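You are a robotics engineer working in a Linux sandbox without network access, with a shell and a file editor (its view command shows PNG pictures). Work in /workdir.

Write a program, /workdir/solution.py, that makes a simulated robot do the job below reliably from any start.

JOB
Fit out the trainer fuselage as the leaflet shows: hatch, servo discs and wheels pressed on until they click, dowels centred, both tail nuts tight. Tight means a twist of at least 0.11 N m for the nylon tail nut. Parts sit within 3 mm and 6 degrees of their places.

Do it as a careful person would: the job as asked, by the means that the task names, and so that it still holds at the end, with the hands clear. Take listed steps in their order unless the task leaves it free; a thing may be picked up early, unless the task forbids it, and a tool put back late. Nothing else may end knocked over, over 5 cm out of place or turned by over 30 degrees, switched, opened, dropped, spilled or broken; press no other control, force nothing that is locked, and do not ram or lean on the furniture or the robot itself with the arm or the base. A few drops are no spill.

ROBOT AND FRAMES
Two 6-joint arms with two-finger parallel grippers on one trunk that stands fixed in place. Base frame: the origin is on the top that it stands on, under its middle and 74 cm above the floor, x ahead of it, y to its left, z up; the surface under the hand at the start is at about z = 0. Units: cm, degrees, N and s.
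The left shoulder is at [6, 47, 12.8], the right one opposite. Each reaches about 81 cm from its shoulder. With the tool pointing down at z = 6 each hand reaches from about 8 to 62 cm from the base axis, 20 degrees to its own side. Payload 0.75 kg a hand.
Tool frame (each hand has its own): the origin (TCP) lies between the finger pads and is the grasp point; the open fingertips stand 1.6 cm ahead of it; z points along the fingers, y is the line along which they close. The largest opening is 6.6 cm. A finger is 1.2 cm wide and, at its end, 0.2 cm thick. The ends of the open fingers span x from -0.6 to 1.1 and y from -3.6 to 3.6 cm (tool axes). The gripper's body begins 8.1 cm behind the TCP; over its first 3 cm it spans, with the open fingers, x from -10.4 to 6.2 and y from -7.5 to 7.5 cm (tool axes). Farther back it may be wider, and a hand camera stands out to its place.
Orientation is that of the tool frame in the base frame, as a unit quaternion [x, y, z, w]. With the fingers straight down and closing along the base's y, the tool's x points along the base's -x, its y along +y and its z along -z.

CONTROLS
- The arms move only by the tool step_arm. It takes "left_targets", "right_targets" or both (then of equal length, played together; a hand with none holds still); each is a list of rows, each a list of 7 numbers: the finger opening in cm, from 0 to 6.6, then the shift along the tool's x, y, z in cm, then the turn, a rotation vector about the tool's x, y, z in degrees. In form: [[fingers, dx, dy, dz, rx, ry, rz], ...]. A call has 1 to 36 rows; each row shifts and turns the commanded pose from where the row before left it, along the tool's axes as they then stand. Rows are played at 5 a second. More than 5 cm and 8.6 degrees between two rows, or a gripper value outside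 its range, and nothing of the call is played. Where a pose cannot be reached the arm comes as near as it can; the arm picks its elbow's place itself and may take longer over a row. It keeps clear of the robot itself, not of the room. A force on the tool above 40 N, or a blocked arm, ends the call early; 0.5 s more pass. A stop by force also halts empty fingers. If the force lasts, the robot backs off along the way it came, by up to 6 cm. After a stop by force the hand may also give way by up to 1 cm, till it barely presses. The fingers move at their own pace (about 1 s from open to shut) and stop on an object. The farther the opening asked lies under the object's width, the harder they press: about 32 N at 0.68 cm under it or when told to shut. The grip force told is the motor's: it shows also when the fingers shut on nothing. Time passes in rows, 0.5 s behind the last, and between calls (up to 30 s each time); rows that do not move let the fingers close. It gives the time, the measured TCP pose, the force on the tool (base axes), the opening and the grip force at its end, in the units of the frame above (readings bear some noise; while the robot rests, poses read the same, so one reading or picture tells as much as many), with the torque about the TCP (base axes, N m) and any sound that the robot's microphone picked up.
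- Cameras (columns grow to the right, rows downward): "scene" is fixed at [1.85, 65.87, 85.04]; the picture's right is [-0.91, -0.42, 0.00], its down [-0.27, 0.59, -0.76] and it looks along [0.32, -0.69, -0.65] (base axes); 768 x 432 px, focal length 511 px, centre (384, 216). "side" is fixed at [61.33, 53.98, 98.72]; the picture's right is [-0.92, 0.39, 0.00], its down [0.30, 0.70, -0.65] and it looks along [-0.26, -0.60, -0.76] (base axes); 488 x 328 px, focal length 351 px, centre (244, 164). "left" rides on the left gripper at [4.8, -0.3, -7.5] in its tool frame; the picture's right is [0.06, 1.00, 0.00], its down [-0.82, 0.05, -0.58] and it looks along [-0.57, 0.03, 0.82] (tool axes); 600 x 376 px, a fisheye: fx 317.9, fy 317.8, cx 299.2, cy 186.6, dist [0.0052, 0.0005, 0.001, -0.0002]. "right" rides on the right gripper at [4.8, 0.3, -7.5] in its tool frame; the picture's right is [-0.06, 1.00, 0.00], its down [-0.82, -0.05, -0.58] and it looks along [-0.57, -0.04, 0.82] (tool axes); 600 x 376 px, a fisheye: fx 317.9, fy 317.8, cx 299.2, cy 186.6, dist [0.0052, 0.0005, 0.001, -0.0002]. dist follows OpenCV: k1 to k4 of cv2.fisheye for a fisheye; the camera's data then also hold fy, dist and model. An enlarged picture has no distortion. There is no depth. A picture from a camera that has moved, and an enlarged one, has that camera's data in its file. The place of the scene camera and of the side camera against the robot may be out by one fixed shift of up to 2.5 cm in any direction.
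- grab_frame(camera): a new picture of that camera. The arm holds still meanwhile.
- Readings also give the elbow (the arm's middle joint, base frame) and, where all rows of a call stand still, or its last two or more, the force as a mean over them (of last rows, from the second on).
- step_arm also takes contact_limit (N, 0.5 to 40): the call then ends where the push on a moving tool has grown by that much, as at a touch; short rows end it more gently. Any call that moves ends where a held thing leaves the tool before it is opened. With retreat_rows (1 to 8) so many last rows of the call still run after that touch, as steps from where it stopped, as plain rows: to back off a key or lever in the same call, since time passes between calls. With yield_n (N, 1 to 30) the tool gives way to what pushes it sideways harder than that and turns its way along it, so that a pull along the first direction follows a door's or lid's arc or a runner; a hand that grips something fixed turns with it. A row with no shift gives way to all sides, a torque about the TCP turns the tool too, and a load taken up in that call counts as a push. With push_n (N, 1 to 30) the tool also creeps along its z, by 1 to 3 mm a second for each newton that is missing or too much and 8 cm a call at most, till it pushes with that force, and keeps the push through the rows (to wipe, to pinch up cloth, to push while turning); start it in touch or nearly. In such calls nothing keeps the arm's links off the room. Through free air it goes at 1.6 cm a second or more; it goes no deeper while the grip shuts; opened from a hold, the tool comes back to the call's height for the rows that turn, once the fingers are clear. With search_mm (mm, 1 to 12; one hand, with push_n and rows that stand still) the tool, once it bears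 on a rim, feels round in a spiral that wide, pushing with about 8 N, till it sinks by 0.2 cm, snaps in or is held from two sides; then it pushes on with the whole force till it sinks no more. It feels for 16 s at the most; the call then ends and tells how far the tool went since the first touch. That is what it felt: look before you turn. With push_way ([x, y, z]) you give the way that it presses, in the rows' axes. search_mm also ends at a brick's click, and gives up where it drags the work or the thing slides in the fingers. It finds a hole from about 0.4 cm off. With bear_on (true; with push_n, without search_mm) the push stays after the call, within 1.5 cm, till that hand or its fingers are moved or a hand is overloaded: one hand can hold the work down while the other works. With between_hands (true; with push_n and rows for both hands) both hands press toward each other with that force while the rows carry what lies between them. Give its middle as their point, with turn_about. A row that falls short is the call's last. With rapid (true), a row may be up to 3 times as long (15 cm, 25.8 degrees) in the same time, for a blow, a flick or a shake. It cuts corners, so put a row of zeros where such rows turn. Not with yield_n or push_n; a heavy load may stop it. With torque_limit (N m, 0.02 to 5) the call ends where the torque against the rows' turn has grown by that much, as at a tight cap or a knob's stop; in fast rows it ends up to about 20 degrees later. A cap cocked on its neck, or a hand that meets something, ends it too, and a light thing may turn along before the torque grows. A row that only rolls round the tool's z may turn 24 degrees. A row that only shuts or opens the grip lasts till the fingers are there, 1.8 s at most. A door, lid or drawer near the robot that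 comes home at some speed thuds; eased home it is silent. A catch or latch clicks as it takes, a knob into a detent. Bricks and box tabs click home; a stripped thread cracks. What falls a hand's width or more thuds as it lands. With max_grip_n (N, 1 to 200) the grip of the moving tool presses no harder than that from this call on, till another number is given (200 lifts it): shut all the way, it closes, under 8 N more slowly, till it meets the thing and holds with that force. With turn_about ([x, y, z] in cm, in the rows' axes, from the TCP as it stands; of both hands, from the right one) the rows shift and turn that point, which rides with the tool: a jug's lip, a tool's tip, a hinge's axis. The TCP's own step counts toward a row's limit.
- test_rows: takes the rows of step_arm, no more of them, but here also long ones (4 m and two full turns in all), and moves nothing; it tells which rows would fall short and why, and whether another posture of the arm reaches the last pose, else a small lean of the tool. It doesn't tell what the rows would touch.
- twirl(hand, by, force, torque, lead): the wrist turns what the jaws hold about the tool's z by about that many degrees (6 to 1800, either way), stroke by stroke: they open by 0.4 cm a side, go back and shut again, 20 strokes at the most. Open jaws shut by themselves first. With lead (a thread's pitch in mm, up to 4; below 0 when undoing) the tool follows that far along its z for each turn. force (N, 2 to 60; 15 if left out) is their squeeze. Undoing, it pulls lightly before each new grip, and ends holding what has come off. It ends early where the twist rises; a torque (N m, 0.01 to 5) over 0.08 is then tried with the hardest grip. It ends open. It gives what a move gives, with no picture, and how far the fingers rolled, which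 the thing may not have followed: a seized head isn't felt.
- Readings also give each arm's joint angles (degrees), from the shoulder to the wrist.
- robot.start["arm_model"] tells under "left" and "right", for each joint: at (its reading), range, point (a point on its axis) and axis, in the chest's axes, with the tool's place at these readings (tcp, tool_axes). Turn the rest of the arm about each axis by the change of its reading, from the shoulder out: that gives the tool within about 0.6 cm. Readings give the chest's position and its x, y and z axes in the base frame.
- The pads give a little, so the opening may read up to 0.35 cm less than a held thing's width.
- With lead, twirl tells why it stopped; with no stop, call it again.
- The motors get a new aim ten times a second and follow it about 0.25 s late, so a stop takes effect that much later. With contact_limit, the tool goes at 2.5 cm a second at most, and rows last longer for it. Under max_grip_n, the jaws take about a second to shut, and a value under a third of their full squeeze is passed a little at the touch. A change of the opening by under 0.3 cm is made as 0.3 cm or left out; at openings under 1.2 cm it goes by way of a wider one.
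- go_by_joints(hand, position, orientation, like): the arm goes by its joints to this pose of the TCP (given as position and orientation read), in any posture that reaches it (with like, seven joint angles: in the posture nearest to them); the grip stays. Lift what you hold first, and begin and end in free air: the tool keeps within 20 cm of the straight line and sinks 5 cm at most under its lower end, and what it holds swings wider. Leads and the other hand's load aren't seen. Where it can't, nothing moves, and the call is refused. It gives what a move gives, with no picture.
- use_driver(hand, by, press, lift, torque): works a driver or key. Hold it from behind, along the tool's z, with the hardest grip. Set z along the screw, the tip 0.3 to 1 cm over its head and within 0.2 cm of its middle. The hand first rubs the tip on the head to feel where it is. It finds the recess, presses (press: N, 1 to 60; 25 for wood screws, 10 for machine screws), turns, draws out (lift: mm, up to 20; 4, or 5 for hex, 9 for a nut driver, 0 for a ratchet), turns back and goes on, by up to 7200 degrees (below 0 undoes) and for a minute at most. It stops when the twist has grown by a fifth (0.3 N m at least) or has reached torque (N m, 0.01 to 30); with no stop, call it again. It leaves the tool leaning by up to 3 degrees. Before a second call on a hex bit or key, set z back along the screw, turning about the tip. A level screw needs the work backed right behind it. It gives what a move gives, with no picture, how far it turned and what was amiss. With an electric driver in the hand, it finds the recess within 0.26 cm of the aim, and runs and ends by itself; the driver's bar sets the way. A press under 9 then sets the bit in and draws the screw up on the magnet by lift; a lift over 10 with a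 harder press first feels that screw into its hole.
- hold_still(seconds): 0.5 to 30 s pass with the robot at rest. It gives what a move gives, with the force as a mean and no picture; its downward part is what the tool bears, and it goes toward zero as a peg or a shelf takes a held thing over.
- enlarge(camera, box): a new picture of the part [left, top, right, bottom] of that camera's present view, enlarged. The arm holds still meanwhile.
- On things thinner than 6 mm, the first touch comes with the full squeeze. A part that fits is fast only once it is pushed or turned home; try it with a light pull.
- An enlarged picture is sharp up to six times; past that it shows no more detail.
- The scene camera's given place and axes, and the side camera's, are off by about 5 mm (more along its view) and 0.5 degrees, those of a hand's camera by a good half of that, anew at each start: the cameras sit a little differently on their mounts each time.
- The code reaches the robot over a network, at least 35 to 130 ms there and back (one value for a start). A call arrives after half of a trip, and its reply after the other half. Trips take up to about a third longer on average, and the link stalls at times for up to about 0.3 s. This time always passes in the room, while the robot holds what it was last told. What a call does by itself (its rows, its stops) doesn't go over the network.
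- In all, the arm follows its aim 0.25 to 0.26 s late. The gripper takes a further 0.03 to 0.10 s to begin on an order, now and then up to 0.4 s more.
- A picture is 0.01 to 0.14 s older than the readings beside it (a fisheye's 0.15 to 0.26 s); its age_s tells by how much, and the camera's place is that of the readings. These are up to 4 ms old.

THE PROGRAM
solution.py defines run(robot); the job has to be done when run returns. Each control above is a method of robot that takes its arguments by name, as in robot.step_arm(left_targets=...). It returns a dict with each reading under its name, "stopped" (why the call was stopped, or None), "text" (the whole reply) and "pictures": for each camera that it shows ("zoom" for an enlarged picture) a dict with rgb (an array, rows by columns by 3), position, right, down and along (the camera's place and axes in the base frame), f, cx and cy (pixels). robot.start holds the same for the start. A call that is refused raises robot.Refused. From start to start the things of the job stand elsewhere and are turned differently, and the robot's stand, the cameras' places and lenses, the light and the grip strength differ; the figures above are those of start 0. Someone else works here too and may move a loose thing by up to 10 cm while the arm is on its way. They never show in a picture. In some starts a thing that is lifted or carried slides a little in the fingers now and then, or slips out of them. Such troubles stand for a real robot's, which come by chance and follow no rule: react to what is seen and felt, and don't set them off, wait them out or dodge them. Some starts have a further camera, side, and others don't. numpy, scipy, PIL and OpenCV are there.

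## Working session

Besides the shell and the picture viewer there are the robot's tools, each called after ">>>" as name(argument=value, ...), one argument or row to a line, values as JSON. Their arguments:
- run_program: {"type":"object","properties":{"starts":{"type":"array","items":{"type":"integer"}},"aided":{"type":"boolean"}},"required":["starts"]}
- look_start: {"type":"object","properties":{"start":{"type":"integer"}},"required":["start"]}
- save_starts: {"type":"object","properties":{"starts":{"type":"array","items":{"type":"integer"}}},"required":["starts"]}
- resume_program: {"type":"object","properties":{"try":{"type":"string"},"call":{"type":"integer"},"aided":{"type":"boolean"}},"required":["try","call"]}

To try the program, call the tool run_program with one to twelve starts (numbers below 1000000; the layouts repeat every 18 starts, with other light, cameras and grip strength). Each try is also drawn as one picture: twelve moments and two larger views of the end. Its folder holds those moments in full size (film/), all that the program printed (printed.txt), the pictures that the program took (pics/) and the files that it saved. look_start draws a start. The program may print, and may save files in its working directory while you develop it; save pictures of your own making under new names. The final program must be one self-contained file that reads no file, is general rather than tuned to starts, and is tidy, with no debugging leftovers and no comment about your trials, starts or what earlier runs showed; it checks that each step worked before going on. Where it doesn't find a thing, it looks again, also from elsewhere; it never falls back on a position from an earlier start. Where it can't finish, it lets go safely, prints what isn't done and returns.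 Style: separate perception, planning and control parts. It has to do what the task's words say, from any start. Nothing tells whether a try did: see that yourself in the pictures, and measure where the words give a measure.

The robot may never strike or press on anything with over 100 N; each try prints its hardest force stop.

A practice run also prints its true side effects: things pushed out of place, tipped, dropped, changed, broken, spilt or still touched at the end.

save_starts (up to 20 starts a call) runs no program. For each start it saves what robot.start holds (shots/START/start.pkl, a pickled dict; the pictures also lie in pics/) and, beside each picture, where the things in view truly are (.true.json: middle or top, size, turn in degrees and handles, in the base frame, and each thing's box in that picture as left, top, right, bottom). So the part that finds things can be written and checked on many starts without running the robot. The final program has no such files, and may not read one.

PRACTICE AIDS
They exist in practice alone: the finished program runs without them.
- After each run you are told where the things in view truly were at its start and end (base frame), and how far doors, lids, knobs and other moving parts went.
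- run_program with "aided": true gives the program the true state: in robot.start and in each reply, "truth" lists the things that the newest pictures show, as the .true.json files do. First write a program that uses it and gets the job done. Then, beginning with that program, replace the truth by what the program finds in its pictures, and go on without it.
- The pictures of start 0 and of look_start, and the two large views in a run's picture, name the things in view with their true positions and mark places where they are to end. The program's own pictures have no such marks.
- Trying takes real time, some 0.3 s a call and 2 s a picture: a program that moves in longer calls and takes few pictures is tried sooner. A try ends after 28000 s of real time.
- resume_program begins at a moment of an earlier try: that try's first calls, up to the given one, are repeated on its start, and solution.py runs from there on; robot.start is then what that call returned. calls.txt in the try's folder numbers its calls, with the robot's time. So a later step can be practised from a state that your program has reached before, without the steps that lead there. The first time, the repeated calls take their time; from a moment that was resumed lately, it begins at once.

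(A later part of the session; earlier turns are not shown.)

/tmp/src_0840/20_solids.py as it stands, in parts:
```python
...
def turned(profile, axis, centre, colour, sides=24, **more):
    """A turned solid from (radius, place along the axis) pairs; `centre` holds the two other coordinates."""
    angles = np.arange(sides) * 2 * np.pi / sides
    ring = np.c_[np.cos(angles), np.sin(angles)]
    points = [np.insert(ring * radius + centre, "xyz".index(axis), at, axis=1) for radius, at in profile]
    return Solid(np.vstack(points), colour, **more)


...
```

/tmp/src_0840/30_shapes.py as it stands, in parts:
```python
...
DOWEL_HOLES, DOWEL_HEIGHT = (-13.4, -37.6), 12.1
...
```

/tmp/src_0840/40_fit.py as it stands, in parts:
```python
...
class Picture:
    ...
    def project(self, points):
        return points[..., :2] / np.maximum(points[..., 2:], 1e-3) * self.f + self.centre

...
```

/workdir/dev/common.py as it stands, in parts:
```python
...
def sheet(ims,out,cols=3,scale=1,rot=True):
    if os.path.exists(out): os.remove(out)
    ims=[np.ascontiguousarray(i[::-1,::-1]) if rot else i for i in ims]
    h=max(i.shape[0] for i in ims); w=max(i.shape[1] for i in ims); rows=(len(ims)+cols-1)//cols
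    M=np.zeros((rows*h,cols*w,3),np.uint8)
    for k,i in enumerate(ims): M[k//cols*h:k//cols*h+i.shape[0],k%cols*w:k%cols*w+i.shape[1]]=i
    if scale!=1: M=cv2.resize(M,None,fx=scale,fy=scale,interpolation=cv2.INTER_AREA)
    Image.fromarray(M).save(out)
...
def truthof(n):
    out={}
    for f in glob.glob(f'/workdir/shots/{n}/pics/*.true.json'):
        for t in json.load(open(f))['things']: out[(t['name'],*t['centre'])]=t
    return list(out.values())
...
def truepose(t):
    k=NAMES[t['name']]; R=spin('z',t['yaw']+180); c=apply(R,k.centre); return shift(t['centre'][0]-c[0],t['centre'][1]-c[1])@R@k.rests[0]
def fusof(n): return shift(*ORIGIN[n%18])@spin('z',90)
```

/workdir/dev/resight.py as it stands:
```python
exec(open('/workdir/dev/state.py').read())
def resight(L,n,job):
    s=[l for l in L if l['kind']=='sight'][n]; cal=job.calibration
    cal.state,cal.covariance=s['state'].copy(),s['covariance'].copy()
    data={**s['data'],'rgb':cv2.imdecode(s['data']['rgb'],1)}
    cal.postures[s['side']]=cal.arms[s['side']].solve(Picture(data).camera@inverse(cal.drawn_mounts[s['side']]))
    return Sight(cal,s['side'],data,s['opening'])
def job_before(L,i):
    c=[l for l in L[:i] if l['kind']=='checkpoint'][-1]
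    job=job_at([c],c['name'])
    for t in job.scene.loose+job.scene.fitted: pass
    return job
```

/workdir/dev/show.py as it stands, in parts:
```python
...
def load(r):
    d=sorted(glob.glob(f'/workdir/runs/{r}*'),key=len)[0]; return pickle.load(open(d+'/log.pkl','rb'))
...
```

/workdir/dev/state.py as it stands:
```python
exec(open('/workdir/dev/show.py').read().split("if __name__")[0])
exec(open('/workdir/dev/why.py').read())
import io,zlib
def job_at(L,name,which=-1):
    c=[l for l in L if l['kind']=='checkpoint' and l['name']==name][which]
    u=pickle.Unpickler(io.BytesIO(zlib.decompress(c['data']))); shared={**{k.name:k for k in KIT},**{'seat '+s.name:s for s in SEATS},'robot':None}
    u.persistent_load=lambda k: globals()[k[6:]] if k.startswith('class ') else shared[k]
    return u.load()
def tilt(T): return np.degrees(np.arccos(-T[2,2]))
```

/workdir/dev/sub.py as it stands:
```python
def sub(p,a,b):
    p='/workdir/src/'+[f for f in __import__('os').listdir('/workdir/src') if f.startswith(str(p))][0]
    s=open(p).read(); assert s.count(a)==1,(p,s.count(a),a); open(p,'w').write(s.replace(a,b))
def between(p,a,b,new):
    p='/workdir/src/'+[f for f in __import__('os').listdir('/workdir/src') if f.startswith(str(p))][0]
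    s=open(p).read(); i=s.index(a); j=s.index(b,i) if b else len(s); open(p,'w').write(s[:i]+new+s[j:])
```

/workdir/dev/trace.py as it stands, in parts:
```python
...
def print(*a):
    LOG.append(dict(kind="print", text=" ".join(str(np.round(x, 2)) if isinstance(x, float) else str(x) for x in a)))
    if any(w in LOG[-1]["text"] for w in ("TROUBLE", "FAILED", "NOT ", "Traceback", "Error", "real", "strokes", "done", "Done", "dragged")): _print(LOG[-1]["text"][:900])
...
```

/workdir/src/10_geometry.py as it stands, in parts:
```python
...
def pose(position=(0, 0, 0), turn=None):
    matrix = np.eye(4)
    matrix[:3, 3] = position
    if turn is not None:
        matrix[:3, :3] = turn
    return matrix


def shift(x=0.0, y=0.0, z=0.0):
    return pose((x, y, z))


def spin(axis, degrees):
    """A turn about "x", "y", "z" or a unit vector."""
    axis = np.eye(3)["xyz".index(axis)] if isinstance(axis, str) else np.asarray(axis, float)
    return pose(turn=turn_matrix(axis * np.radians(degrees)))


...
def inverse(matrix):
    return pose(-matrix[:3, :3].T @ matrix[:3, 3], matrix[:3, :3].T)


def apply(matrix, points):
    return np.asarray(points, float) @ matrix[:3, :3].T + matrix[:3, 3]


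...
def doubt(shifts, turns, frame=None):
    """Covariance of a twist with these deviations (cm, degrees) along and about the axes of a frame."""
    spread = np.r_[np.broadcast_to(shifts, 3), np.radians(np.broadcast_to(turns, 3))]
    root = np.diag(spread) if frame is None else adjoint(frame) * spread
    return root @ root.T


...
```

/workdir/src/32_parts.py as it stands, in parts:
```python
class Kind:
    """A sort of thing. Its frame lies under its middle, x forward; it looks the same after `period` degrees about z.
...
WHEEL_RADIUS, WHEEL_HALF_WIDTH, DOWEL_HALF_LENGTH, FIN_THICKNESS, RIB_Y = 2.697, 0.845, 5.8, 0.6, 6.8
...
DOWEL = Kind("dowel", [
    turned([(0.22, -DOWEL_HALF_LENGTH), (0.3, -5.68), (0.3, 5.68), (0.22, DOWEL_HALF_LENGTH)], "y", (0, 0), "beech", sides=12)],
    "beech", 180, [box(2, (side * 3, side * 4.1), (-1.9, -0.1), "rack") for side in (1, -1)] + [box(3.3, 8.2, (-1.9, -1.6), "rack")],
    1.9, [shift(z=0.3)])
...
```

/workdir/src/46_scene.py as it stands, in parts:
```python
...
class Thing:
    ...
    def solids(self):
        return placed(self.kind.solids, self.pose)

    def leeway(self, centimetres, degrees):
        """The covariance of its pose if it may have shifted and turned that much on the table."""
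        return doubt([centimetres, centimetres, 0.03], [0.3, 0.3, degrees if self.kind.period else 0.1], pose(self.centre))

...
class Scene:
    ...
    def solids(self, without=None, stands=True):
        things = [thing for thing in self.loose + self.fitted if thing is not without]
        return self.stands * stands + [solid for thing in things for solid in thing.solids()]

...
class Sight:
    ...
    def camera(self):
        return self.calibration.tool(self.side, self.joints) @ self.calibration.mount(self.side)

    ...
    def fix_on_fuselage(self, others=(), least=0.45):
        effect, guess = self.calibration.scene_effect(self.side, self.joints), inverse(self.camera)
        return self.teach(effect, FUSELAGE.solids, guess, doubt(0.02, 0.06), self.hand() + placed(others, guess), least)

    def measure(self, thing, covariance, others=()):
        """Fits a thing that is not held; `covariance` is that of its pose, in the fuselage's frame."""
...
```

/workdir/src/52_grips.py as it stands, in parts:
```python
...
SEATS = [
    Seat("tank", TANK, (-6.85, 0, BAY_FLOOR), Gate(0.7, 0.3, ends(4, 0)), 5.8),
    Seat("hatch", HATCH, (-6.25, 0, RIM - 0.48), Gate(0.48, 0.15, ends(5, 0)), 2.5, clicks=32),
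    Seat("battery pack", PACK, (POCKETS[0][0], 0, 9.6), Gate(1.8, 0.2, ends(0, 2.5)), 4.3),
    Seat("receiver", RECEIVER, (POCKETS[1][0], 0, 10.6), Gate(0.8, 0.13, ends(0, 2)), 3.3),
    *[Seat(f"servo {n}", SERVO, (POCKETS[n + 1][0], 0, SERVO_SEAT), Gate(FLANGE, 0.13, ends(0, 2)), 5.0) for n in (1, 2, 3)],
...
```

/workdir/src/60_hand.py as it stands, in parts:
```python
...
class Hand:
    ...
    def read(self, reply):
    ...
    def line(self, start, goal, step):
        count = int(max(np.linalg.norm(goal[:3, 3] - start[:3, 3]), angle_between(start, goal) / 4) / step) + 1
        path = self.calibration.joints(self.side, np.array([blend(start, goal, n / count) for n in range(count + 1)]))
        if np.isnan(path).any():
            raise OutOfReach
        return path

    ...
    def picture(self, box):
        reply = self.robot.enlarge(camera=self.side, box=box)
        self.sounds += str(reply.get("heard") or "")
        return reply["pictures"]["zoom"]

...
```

View /workdir/v/a.png

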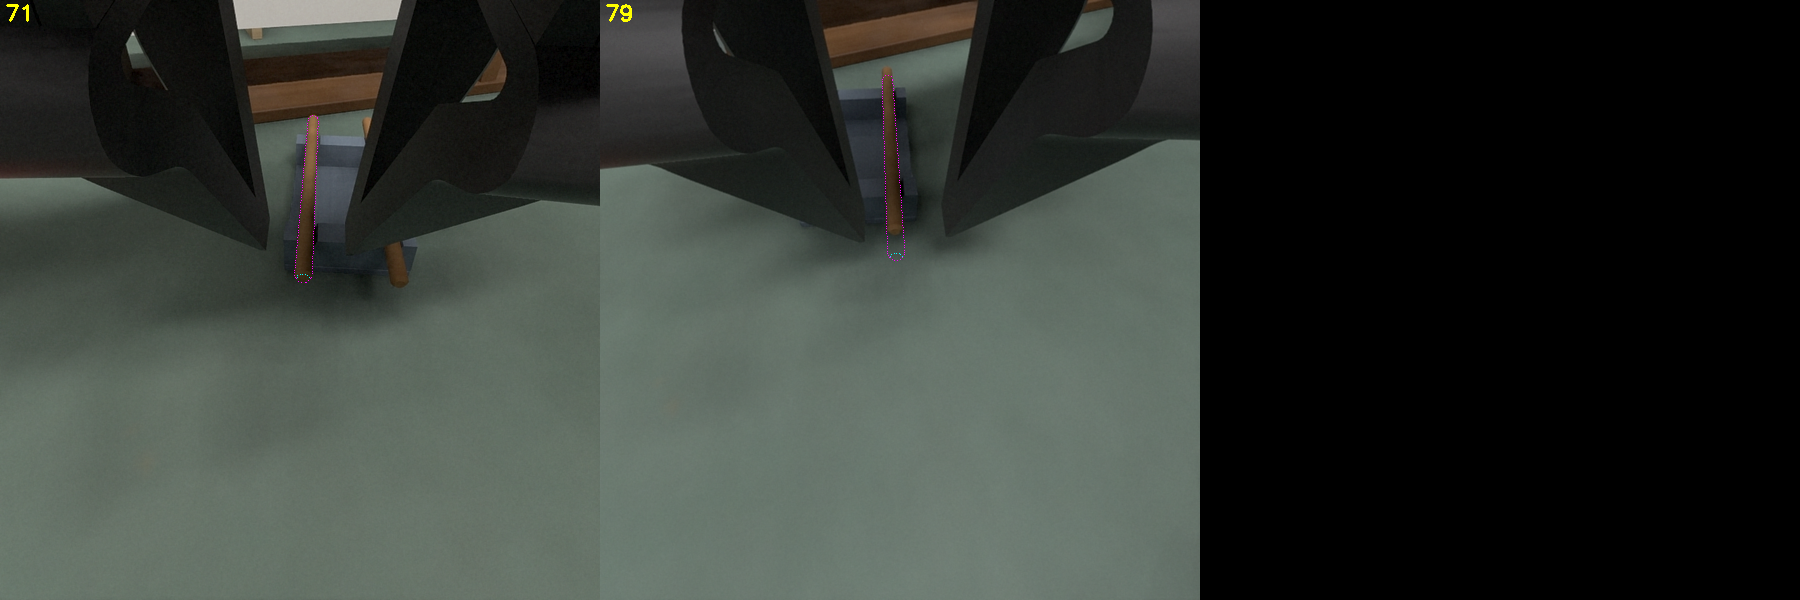

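```bash
cd /workdir && grep -n "def turned" -A8 src/20_solids.py; cat > /tmp/d2.py <<'EOF'
exec(open('/workdir/dev/resight.py').read())
def dowel(r,sides=12): return Kind("dowel",[turned([(r-0.08,-5.8),(r,-5.68),(r,5.68),(r-0.08,5.8)],"y",(0,0),"beech",sides=sides)],"beech",180)
K=[dowel(r) for r in (0.3,0.29,0.28,0.27)]; E=[]
for n in map(int,sys.argv[1:]):
    L=load(f'031_start{n}'); k=n%18
    tr=[(inverse(fusof(k))@truepose(t)) for t in truthof(k) if 'dowel' in t['name']]; seen=set()
    for i,l in enumerate(L):
        if l['kind']=='fit' and l['name']=='dowel' and 'locate' in l['by']:
            job=job_before(L,i); s=resight(L,l['sight'],job); P=s.camera@l['pose']
            j=np.argmin([np.linalg.norm(P[:3,3]-p[:3,3]) for p in tr])
            if j in seen: continue
            seen.add(j); P[:3,3]=tr[j][:3,3]; row=[]
            for kd in K:
                t=Thing(kd,P); f=s.measure(t,t.leeway(0.4,4),job.scene.stands); row.append(np.r_[((f.pose[:3,3]-P[:3,3])@P[:3,:3])[1:],f.quality])
            print(n,s.side,*row); E.append(row)
print(np.mean(E,0),np.std(E,0))
EOF
(python /tmp/d2.py {19..24} > /tmp/o0 & python /tmp/d2.py {25..30} > /tmp/o1; wait; cat /tmp/o0 /tmp/o1)
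```

```text
77:def turned(profile, axis, centre, colour, sides=24, **more):
78-    """A turned solid from (radius, place along the axis) pairs; `centre` holds the two other coordinates."""
79-    angles = np.arange(sides) * 2 * np.pi / sides
80-    ring = np.c_[np.cos(angles), np.sin(angles)]
81-    points = [np.insert(ring * radius + centre, "xyz".index(axis), at, axis=1) for radius, at in profile]
82-    return Solid(np.vstack(points), colour, **more)
83-
84-
85-def rod(radius, axis, centre, bounds, colour, **more):
19 right [-0.1 -0.1  0.9] [0.02 0.01 0.91] [0.14 0.11 0.9 ] [0.25 0.2  0.86]
19 left [-0.2  -0.24  0.92] [ 0.04 -0.12  0.93] [0.31 0.01 0.93] [0.58 0.14 0.91]
20 left [-0.19 -0.16  0.91] [-0.08 -0.05  0.93] [0.03 0.05 0.92] [0.13 0.15 0.89]
20 right [-0.11 -0.16  0.9 ] [-0.03 -0.05  0.91] [0.04 0.05 0.89] [0.12 0.14 0.84]
21 left [ 0.03 -0.16  0.91] [ 0.16 -0.05  0.92] [0.29 0.06 0.91] [0.42 0.19 0.87]
21 right [-0.27 -0.11  0.94] [-0.2  -0.02  0.95] [-0.12  0.07  0.93] [-0.05  0.17  0.88]
22 right [-0.06 -0.11  0.91] [ 0.06 -0.01  0.93] [0.18 0.09 0.91] [0.28 0.19 0.88]
22 right [-0.09 -0.08  0.92] [0.01 0.01 0.93] [0.11 0.11 0.91] [0.18 0.18 0.86]
23 right [-0.06 -0.09  0.91] [0.05 0.   0.92] [0.17 0.11 0.9 ] [0.28 0.22 0.86]
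23 right [-0.12 -0.11  0.91] [-0.02 -0.02  0.92] [0.09 0.08 0.91] [0.18 0.16 0.86]
24 left [-0.14 -0.11  0.92] [-0.04 -0.01  0.93] [0.06 0.09 0.93] [0.17 0.19 0.89]
24 right [-0.09 -0.13  0.94] [ 0.   -0.03  0.94] [0.09 0.07 0.92] [0.19 0.17 0.87]
[[-0.12 -0.13  0.92]
 [-0.   -0.03  0.93]
 [ 0.12  0.08  0.91]
 [ 0.23  0.17  0.87]] [[0.08 0.04 0.01]
 [0.08 0.04 0.01]
 [0.11 0.03 0.01]
 [0.15 0.02 0.02]]
25 right [-0.12 -0.08  0.92] [-0.01  0.03  0.93] [0.09 0.12 0.92] [0.18 0.21 0.87]
25 right [-0.1  -0.07  0.92] [-0.01  0.01  0.93] [0.07 0.08 0.91] [0.15 0.15 0.86]
26 left [-0.1  -0.01  0.93] [0.02 0.1  0.93] [0.13 0.2  0.9 ] [0.24 0.3  0.84]
26 right [-0.08 -0.14  0.93] [ 0.01 -0.04  0.95] [0.09 0.06 0.93] [0.17 0.17 0.88]
27 right [-0.16 -0.13  0.87] [-0.04 -0.02  0.89] [0.07 0.07 0.88] [0.16 0.16 0.85]
27 right [-0.03 -0.05  0.89] [0.06 0.06 0.91] [0.14 0.18 0.9 ] [0.23 0.27 0.87]
28 right [-0.02 -0.09  0.9 ] [0.09 0.01 0.91] [0.23 0.13 0.89] [0.35 0.24 0.86]
28 right [-0.04 -0.08  0.89] [0.06 0.01 0.91] [0.16 0.11 0.9 ] [0.26 0.2  0.86]
29 right [-0.06 -0.11  0.91] [ 0.05 -0.    0.92] [0.16 0.09 0.91] [0.27 0.2  0.87]
29 right [-0.11 -0.11  0.91] [-0.   -0.02  0.92] [0.11 0.07 0.91] [0.21 0.17 0.87]
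30 right [-0.26 -0.1   0.91] [-0.15  0.    0.92] [-0.05  0.09  0.91] [0.05 0.19 0.89]
30 right [-0.13 -0.1   0.92] [-0.04 -0.02  0.94] [0.06 0.07 0.92] [0.15 0.16 0.88]
[[-0.1  -0.09  0.91]
 [ 0.    0.01  0.92]
 [ 0.1   0.11  0.91]
 [ 0.2   0.2   0.87]] [[0.06 0.03 0.02]
 [0.06 0.04 0.02]
 [0.07 0.04 0.01]
 [0.07 0.05 0.01]]
```

```bash
cd /workdir && cat > /tmp/e3.py <<'EOF'
exec(open('/workdir/dev/sub.py').read())
sub(32,'turned([(0.22, -DOWEL_HALF_LENGTH), (0.3, -5.68), (0.3, 5.68), (0.22, DOWEL_HALF_LENGTH)]','turned([(0.21, -DOWEL_HALF_LENGTH), (0.29, -5.68), (0.29, 5.68), (0.21, DOWEL_HALF_LENGTH)]')
EOF
python /tmp/e3.py; cat > /tmp/th2.py <<'EOF'
exec(open('/workdir/dev/resight.py').read())
def tip_rise(s, tip):
    rises=np.linspace(-1.5,1.5,121)
    points=tip+np.stack(np.broadcast_arrays(np.array([[-0.07],[0],[0.07]]),0,rises+0.21),-1)
    px=s.picture.project(apply(inverse(s.camera),points))
    c=np.log(s.picture.read(px,0.8).mean(0)+15); red=c[:,0]-c[:,1]
    return rises,red,px[1],c
ims=[]
mode=sys.argv[1]
for r in sys.argv[2:]:
    L=load(r); count=0
    for i,l in enumerate(L):
        if l['kind']=='sight' and (('thread' in l['by']) if mode=='t' else 'enter' in l['by']):
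            n=l['number']; name=[c for c in L[:i] if c['kind']=='checkpoint'][-1]['name']
            if 'dowel' not in name: continue
            count+=1
            if count>4: continue
            job=job_before(L,i); seat=[s for s in SEATS if s.name==name][0]
            s=resight(L,n,job); s.fix_on_fuselage(job.scene.solids())
            h=[c for c in L[:i+3] if c['kind']=='fit' and c['name']=='dowel'][-1]
            where=s.camera@h['pose']
            if where[1,1]<0: where=where@spin('z',180)
            if mode=='t':
                guess=shift(y=where[1,3])@seat.pose
                cov=doubt([.03,.04,.03],[1.5,.01,1.5],shift(seat.pose[0,3],3.8,DOWEL_HEIGHT))
                where=s.measure(Thing(DOWEL,guess),cov,job.scene.solids([t for t in job.scene.loose if t.kind is DOWEL][0])).pose
            tip=apply(where,(0,-5.8,0)); rises,red,px,c=tip_rise(s,tip)
            x0,y0=(px[60]-[14,30]).astype(int); k=4
            crop=cv2.resize(np.pad(s.picture.rgb,((60,60),(60,60),(0,0)))[y0+60:y0+120,x0+60:x0+88],None,fx=k,fy=k,interpolation=cv2.INTER_CUBIC)
            plot=np.full((240,70,3),255,np.uint8)
            for v in (0,.2,.4,.6): cv2.line(plot,(int(v*100),0),(int(v*100),239),(200,200,200))
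            for p,v,cc in zip(px,red,c):
                cv2.circle(plot,(int(v*100),int((p[1]-y0+.5)*k)),1,(255,0,0),-1); cv2.circle(plot,(int((cc[1]-cc[2])*100),int((p[1]-y0+.5)*k)),0,(0,130,0),-1)
            for p in px[::20]: cv2.circle(crop,tuple(((p-[x0,y0]+.5)*k).astype(int)),1,(0,0,255),-1)
            im=np.ascontiguousarray(np.hstack([crop,plot[:,::-1]])[::-1,::-1]); cv2.putText(im,f'{r[-2:]}:{n}',(0,14),0,.45,(0,0,0),1); ims.append(im)
sheet(ims,f'/workdir/v/{mode}.png',10,1,rot=False)
EOF
(python /tmp/th2.py t 031_start{19..30} & python /tmp/th2.py e 031_start{19..30}; wait)
```

```text
(no output)
```

View /workdir/v/t.png

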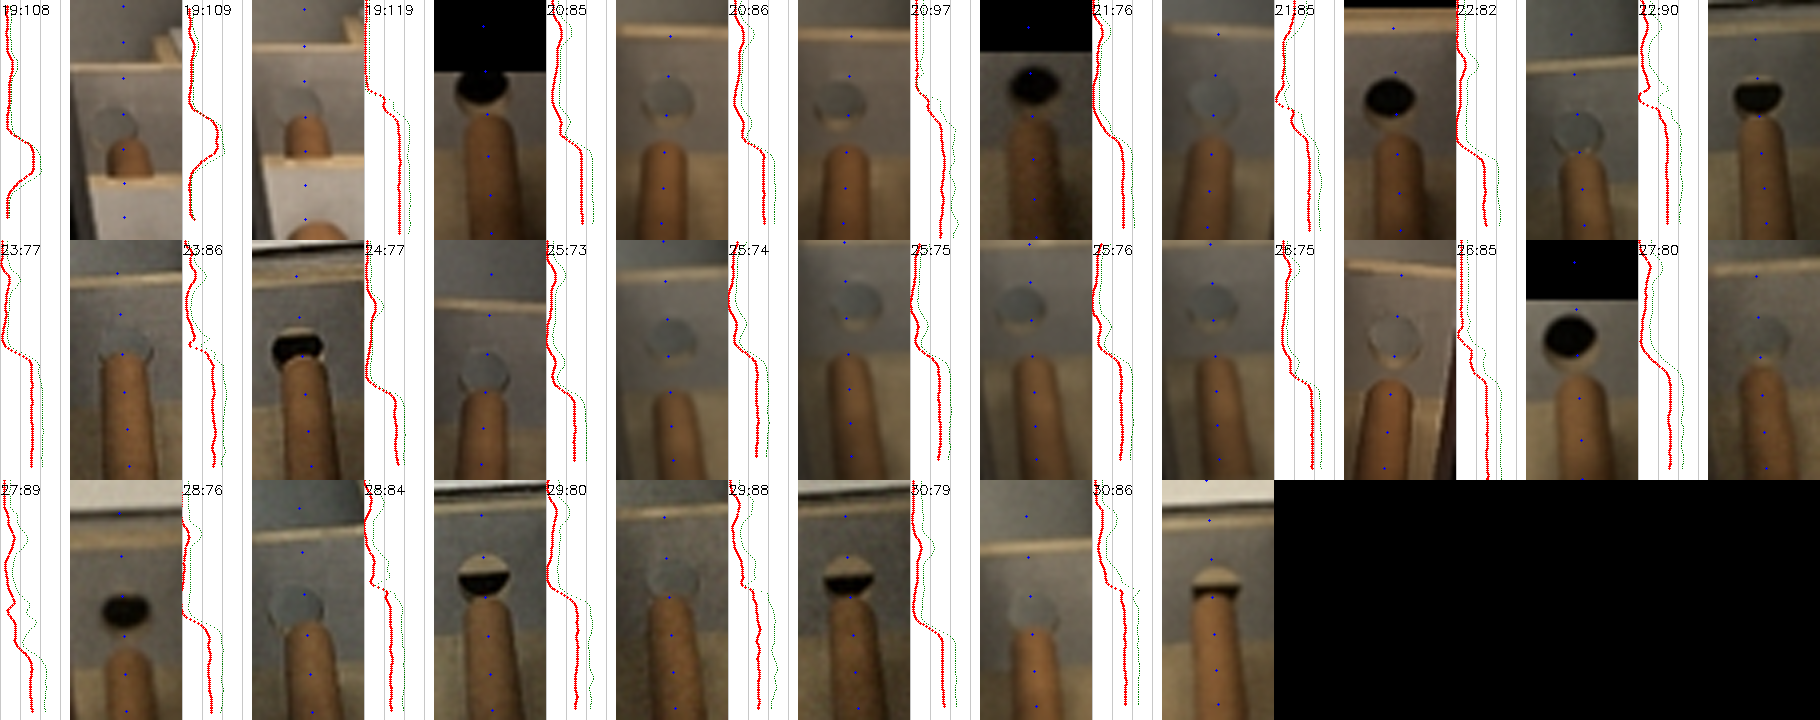

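View /workdir/v/e.png

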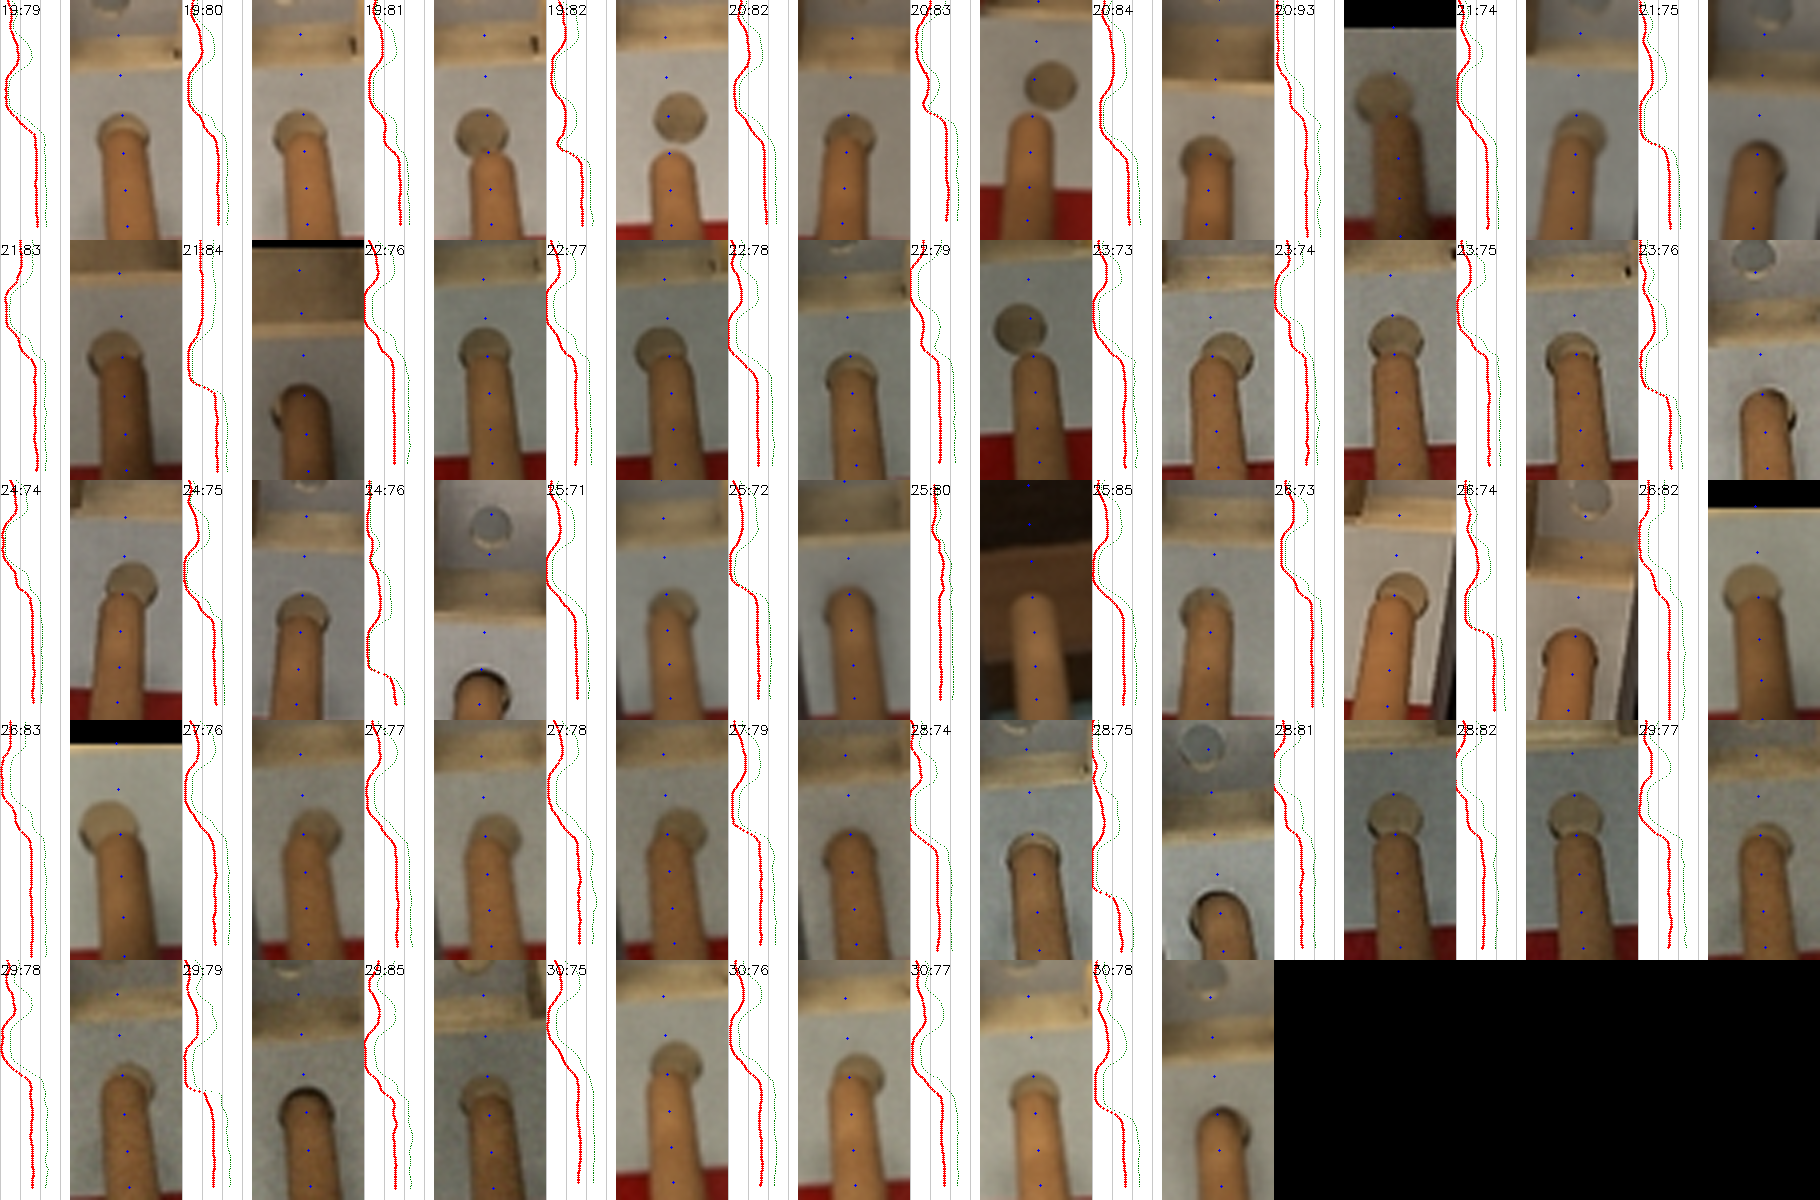

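```bash
cd /workdir && wc -l src/*.py && cat src/10_geometry.py src/15_arm.py src/20_solids.py
```

```text
   111 src/10_geometry.py
    58 src/15_arm.py
   108 src/20_solids.py
    68 src/30_shapes.py
    83 src/32_parts.py
   208 src/40_fit.py
   175 src/42_detect.py
    95 src/44_calibration.py
   157 src/46_scene.py
    69 src/50_room.py
   164 src/52_grips.py
   290 src/54_plan.py
   190 src/60_hand.py
   229 src/65_insert.py
   346 src/70_job.py
  2351 total
import contextlib
import copy
import itertools

import cv2
import numpy as np
from scipy import ndimage
from scipy.optimize import minimize
from scipy.spatial import ConvexHull
from scipy.spatial.transform import Rotation

# ======================================================================================================
# GEOMETRY  (centimetres and degrees; a pose is a 4 x 4 matrix)
# ======================================================================================================
UP = np.array([0.0, 0.0, 1.0])
RANDOM = np.random.default_rng(1)


def pose(position=(0, 0, 0), turn=None):
    matrix = np.eye(4)
    matrix[:3, 3] = position
    if turn is not None:
        matrix[:3, :3] = turn
    return matrix


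def shift(x=0.0, y=0.0, z=0.0):
    return pose((x, y, z))


def spin(axis, degrees):
    """A turn about "x", "y", "z" or a unit vector."""
    axis = np.eye(3)["xyz".index(axis)] if isinstance(axis, str) else np.asarray(axis, float)
    return pose(turn=turn_matrix(axis * np.radians(degrees)))


def turn_matrix(vector):
    return cv2.Rodrigues(np.asarray(vector, float))[0]


def turn_vector(matrix):
    return Rotation.from_matrix(matrix[:3, :3]).as_rotvec()


def inverse(matrix):
    return pose(-matrix[:3, :3].T @ matrix[:3, 3], matrix[:3, :3].T)


def apply(matrix, points):
    return np.asarray(points, float) @ matrix[:3, :3].T + matrix[:3, 3]


def unit(vector):
    vector = np.asarray(vector, float)
    return vector / np.maximum(np.linalg.norm(vector, axis=-1, keepdims=True), 1e-12)


def circling(way, sizes, step):
    """Vectors of these sizes across a way, each turned on by `step` degrees."""
    first, turns = unit(np.cross(way, [1, 0, 0])), np.radians(step * np.arange(len(sizes)))
    return sizes[:, None] * (np.outer(np.cos(turns), first) + np.outer(np.sin(turns), np.cross(way, first)))


def angle_between(first, second):
    return np.degrees(np.linalg.norm(turn_vector(inverse(first) @ second)))


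def heading(matrix):
    return np.degrees(np.arctan2(matrix[1, 0], matrix[0, 0]))


def lean(matrix):
    return np.degrees(np.arccos(np.clip(matrix[2, 2], -1, 1)))


def wrap(degrees, period=360.0):
    return (degrees + period / 2) % period - period / 2


def blend(first, second, share):
    turn = first[:3, :3] @ turn_matrix(share * turn_vector(inverse(first) @ second))
    return pose(first[:3, 3] + share * (second[:3, 3] - first[:3, 3]), turn)


def twist_pose(twist):
    """The small motion [shift, turn in radians] as a pose."""
    return pose(twist[:3], turn_matrix(twist[3:]))


def pose_twist(matrix):
    return np.r_[matrix[:3, 3], turn_vector(matrix)]


def adjoint(matrix):
    """Carries a twist from a frame into the frame in which that one has this pose."""
    turn, (x, y, z) = matrix[:3, :3], matrix[:3, 3]
    result = np.kron(np.eye(2), turn)
    result[:3, 3:] = np.array([[0, -z, y], [z, 0, -x], [-y, x, 0]]) @ turn
    return result


def doubt(shifts, turns, frame=None):
    """Covariance of a twist with these deviations (cm, degrees) along and about the axes of a frame."""
    spread = np.r_[np.broadcast_to(shifts, 3), np.radians(np.broadcast_to(turns, 3))]
    root = np.diag(spread) if frame is None else adjoint(frame) * spread
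    return root @ root.T


def carried(covariance, frame):
    return adjoint(frame) @ covariance @ adjoint(frame).T



# ======================================================================================================
# KINEMATICS
# ======================================================================================================
class Kinematics:
    """Waist, shoulder, elbow and a roll-pitch-roll wrist, with the lengths and limits of the robot's arm model."""

    def __init__(self, start, side):
        model, joints = start["arm_model"][side], [0, 1, 3, 4, 5, 6]
        points = np.array(model["point"])
        upper = points[3] - points[1]
        self.shoulder = points[1] + [0, 0, start["chest position"][2]]
        self.lengths = np.linalg.norm([upper, points[5] - points[3], model["tcp"] - points[5]], axis=1)
        self.bend = np.degrees(np.arctan2(np.cross(UP, upper) @ model["axis"][1], upper[2])) - model["at"][1]
        self.limits = np.array(model["range"])[joints]

    def frames(self, joints):
        """The frames of the six joints, then the tool's."""
        upper = self.lengths[0] * np.array([np.sin(np.radians(self.bend)), 0, np.cos(np.radians(self.bend))])
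        links = [self.shoulder, 0 * UP, upper, self.lengths[1] * UP, 0 * UP, 0 * UP]
        frames = [np.eye(4)]
        for link, axis, angle in zip(links, "zyyzyz", joints):
            frames.append(frames[-1] @ pose(link) @ spin(axis, angle))
        return frames[1:] + [frames[-1] @ shift(z=self.lengths[2])]

    def tool(self, joints):
        return self.frames(joints)[-1]

    def twists(self, joints):
        """The motion of the tool, as a twist in the base frame, for one degree of each joint (columns)."""
        axes = [(frame[:3, 3], frame[:3, "xyz".index(axis)]) for frame, axis in zip(self.frames(joints), "zyyzyz")]
        return np.radians([np.r_[np.cross(point, axis), axis] for point, axis in axes]).T

    def solve(self, tools):
        """Joint angles for tool poses, with the elbow up and the wrist bent down; NaN where they are too far."""
        upper, fore, hand = self.lengths
        x, y, z = np.moveaxis(tools[..., :3, 3] - hand * tools[..., :3, 2] - self.shoulder, -1, 0)
        waist, distance = np.arctan2(y, x), np.sqrt(x * x + y * y + z * z)
        with np.errstate(invalid="ignore"):
            fold = np.arccos((distance ** 2 - upper ** 2 - fore ** 2) / (2 * upper * fore))
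        raised = np.arctan2(np.hypot(x, y), z) - np.arctan2(fore * np.sin(fold), upper + fore * np.cos(fold))
        c, s, cp, sp = np.cos(waist), np.sin(waist), np.cos(raised + fold), np.sin(raised + fold)
        forearm = np.moveaxis(np.array([[c * cp, s * cp, -sp], [-s, c, 0 * c], [c * sp, s * sp, cp]]), (0, 1), (-2, -1))
        w = forearm @ tools[..., :3, :3]
        wrist = np.arctan2(w[..., 1, 2], w[..., 0, 2]), np.arccos(w[..., 2, 2].clip(-1, 1)), np.arctan2(w[..., 2, 1], -w[..., 2, 0])
        return np.degrees(np.stack([waist, raised, fold, *wrist], axis=-1)) + [0, -self.bend, self.bend, 0, 0, 0]

    @staticmethod
    def sweep(first, second):
        """Roughly how many centimetres the hand travels between two sets of joint angles."""
        return np.linalg.norm((second - first) * [0.85, 0.85, 0.7, 0.35, 0.35, 0.2])

    def slack(self, joints):
        """Degrees left to the nearest joint limit, stretched elbow or straight wrist; below zero out of reach."""
        low = np.maximum(self.limits[:, 0], [-110, -180, self.bend + 12, -110, 14, -180])
        high = np.minimum(self.limits[:, 1], [110, 180, 165, 110, 180, 180])
        return np.nan_to_num(np.minimum(joints - low, high - joints).min(-1), nan=-90)

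# ======================================================================================================
# SHAPES: everything is a union of convex solids
# ======================================================================================================
COLOURS = {
    "mat": (90, 108, 100), "red": (170, 48, 44), "white": (215, 217, 217), "ply": (185, 165, 126),
    "brown": (82, 58, 42), "black": (36, 37, 38), "foam": (46, 46, 54), "navy": (24, 28, 66),
    "blue": (48, 76, 146), "yellow": (200, 158, 40), "slate": (66, 71, 76), "rack": (94, 106, 122),
    "cream": (218, 217, 202), "beech": (134, 102, 70), "brass": (140, 122, 80), "lining": (176, 174, 168),
    "steel": (150, 152, 156), "hole": (70, 70, 70),
}
COLOUR_NAMES = list(COLOURS)
LOG_COLOURS = np.log(np.array(list(COLOURS.values())) + 20.0)
CHANGEABLE = np.array([name in ("steel", "brass", "hole") for name in COLOUR_NAMES])
DULL = np.array([name in ("steel", "hole", "lining", "slate") for name in COLOUR_NAMES])


class Solid:
    """The convex hull of points. `faces` gives other colours by outward direction; a solid that is not `traced`
    hides what lies behind it but its own outline is not looked for."""

    def __init__(self, points, colour, faces=(), traced=True):
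        self.points = np.asarray(points, float)
        self.colour, self.faces, self.traced = colour, faces, traced
        self.planes = None

    def prepare(self):
        if self.planes is not None:
            return self
        hull = ConvexHull(self.points)
        _, first, face = np.unique(np.round(hull.equations, 5) + 0.0, axis=0, return_index=True, return_inverse=True)
        self.planes, face = hull.equations[first], face.ravel()
        facet, corner = np.nonzero(face[:, None] < face[hull.neighbors])
        self.ends = np.c_[hull.simplices[facet, (corner + 1) % 3], hull.simplices[facet, (corner + 2) % 3]]
        self.sides = np.c_[face[facet], face[hull.neighbors[facet, corner]]]
        normals = self.planes[:, :3]
        self.sharp = np.sum(normals[self.sides[:, 0]] * normals[self.sides[:, 1]], axis=1) < 0.6
        self.paint = np.full(len(normals), COLOUR_NAMES.index(self.colour))
        for direction, colour in self.faces:
            self.paint[normals @ direction > 0.9] = COLOUR_NAMES.index(colour)
        self.centre = (self.points.min(0) + self.points.max(0)) / 2
        self.radius = np.linalg.norm(self.points - self.centre, axis=1).max()
        return self

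    def moved(self, matrix, traced=None):
        other = copy.copy(self.prepare())
        other.points, other.centre = apply(matrix, self.points), apply(matrix, self.centre)
        normals = self.planes[:, :3] @ matrix[:3, :3].T
        other.planes = np.c_[normals, self.planes[:, 3] - normals @ matrix[:3, 3]]
        other.traced = self.traced if traced is None else self.traced and traced
        return other


def placed(solids, matrix, traced=None):
    return [solid.moved(matrix, traced) for solid in solids]


def span(size):
    return (-size / 2, size / 2) if np.isscalar(size) else size


def box(x, y, z, colour, rounding=0.0, **more):
    """Each extent is a pair of bounds, or a width about zero."""
    low, high = np.sort([span(x), span(y), span(z)], axis=1).T
    signs = np.array(list(itertools.product((-1, 1), repeat=3)))
    corners = np.where(signs < 0, low + rounding, high - rounding)
    if rounding:
        octant = unit([p for p in itertools.product(range(5), repeat=3) if sum(p) == 4])
        corners = (corners[:, None] + rounding * signs[:, None] * octant).reshape(-1, 3)
    return Solid(corners, colour, **more)


def prism(outline, axis, bounds, colour, **more):
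    return Solid([np.insert(np.array(p, float), "xyz".index(axis), b) for b in span(bounds) for p in outline], colour, **more)


def turned(profile, axis, centre, colour, sides=24, **more):
    """A turned solid from (radius, place along the axis) pairs; `centre` holds the two other coordinates."""
    angles = np.arange(sides) * 2 * np.pi / sides
    ring = np.c_[np.cos(angles), np.sin(angles)]
    points = [np.insert(ring * radius + centre, "xyz".index(axis), at, axis=1) for radius, at in profile]
    return Solid(np.vstack(points), colour, **more)


def rod(radius, axis, centre, bounds, colour, **more):
    return turned([(radius, at) for at in span(bounds)], axis, centre, colour, **more)


def cast(solids, rays):
    """Depth, colour index and normal of what rays from the origin meet first."""
    depth, paint, normal = np.full(len(rays), np.inf), np.zeros(len(rays), int), np.zeros((len(rays), 3))
    directions = unit(rays)
    for solid in solids:
        reach = solid.centre @ solid.centre - solid.radius ** 2
        near = np.nonzero(directions @ solid.centre > np.sqrt(reach))[0] if reach > 0 else np.arange(len(rays))
        if not len(near):
            continue
        slope = rays[near] @ solid.planes[:, :3].T
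        slope[slope == 0] = 1e-12
        crossing = -solid.planes[:, 3] / slope
        entries = np.where(slope < 0, crossing, -np.inf)
        face = entries.argmax(1)
        entry = entries[np.arange(len(near)), face]
        hit = (entry < np.where(slope > 0, crossing, np.inf).min(1)) & (entry > 0) & (entry < depth[near])
        depth[near[hit]], paint[near[hit]] = entry[hit], solid.paint[face[hit]]
        normal[near[hit]] = solid.planes[face[hit], :3]
    return depth, paint, normal
```

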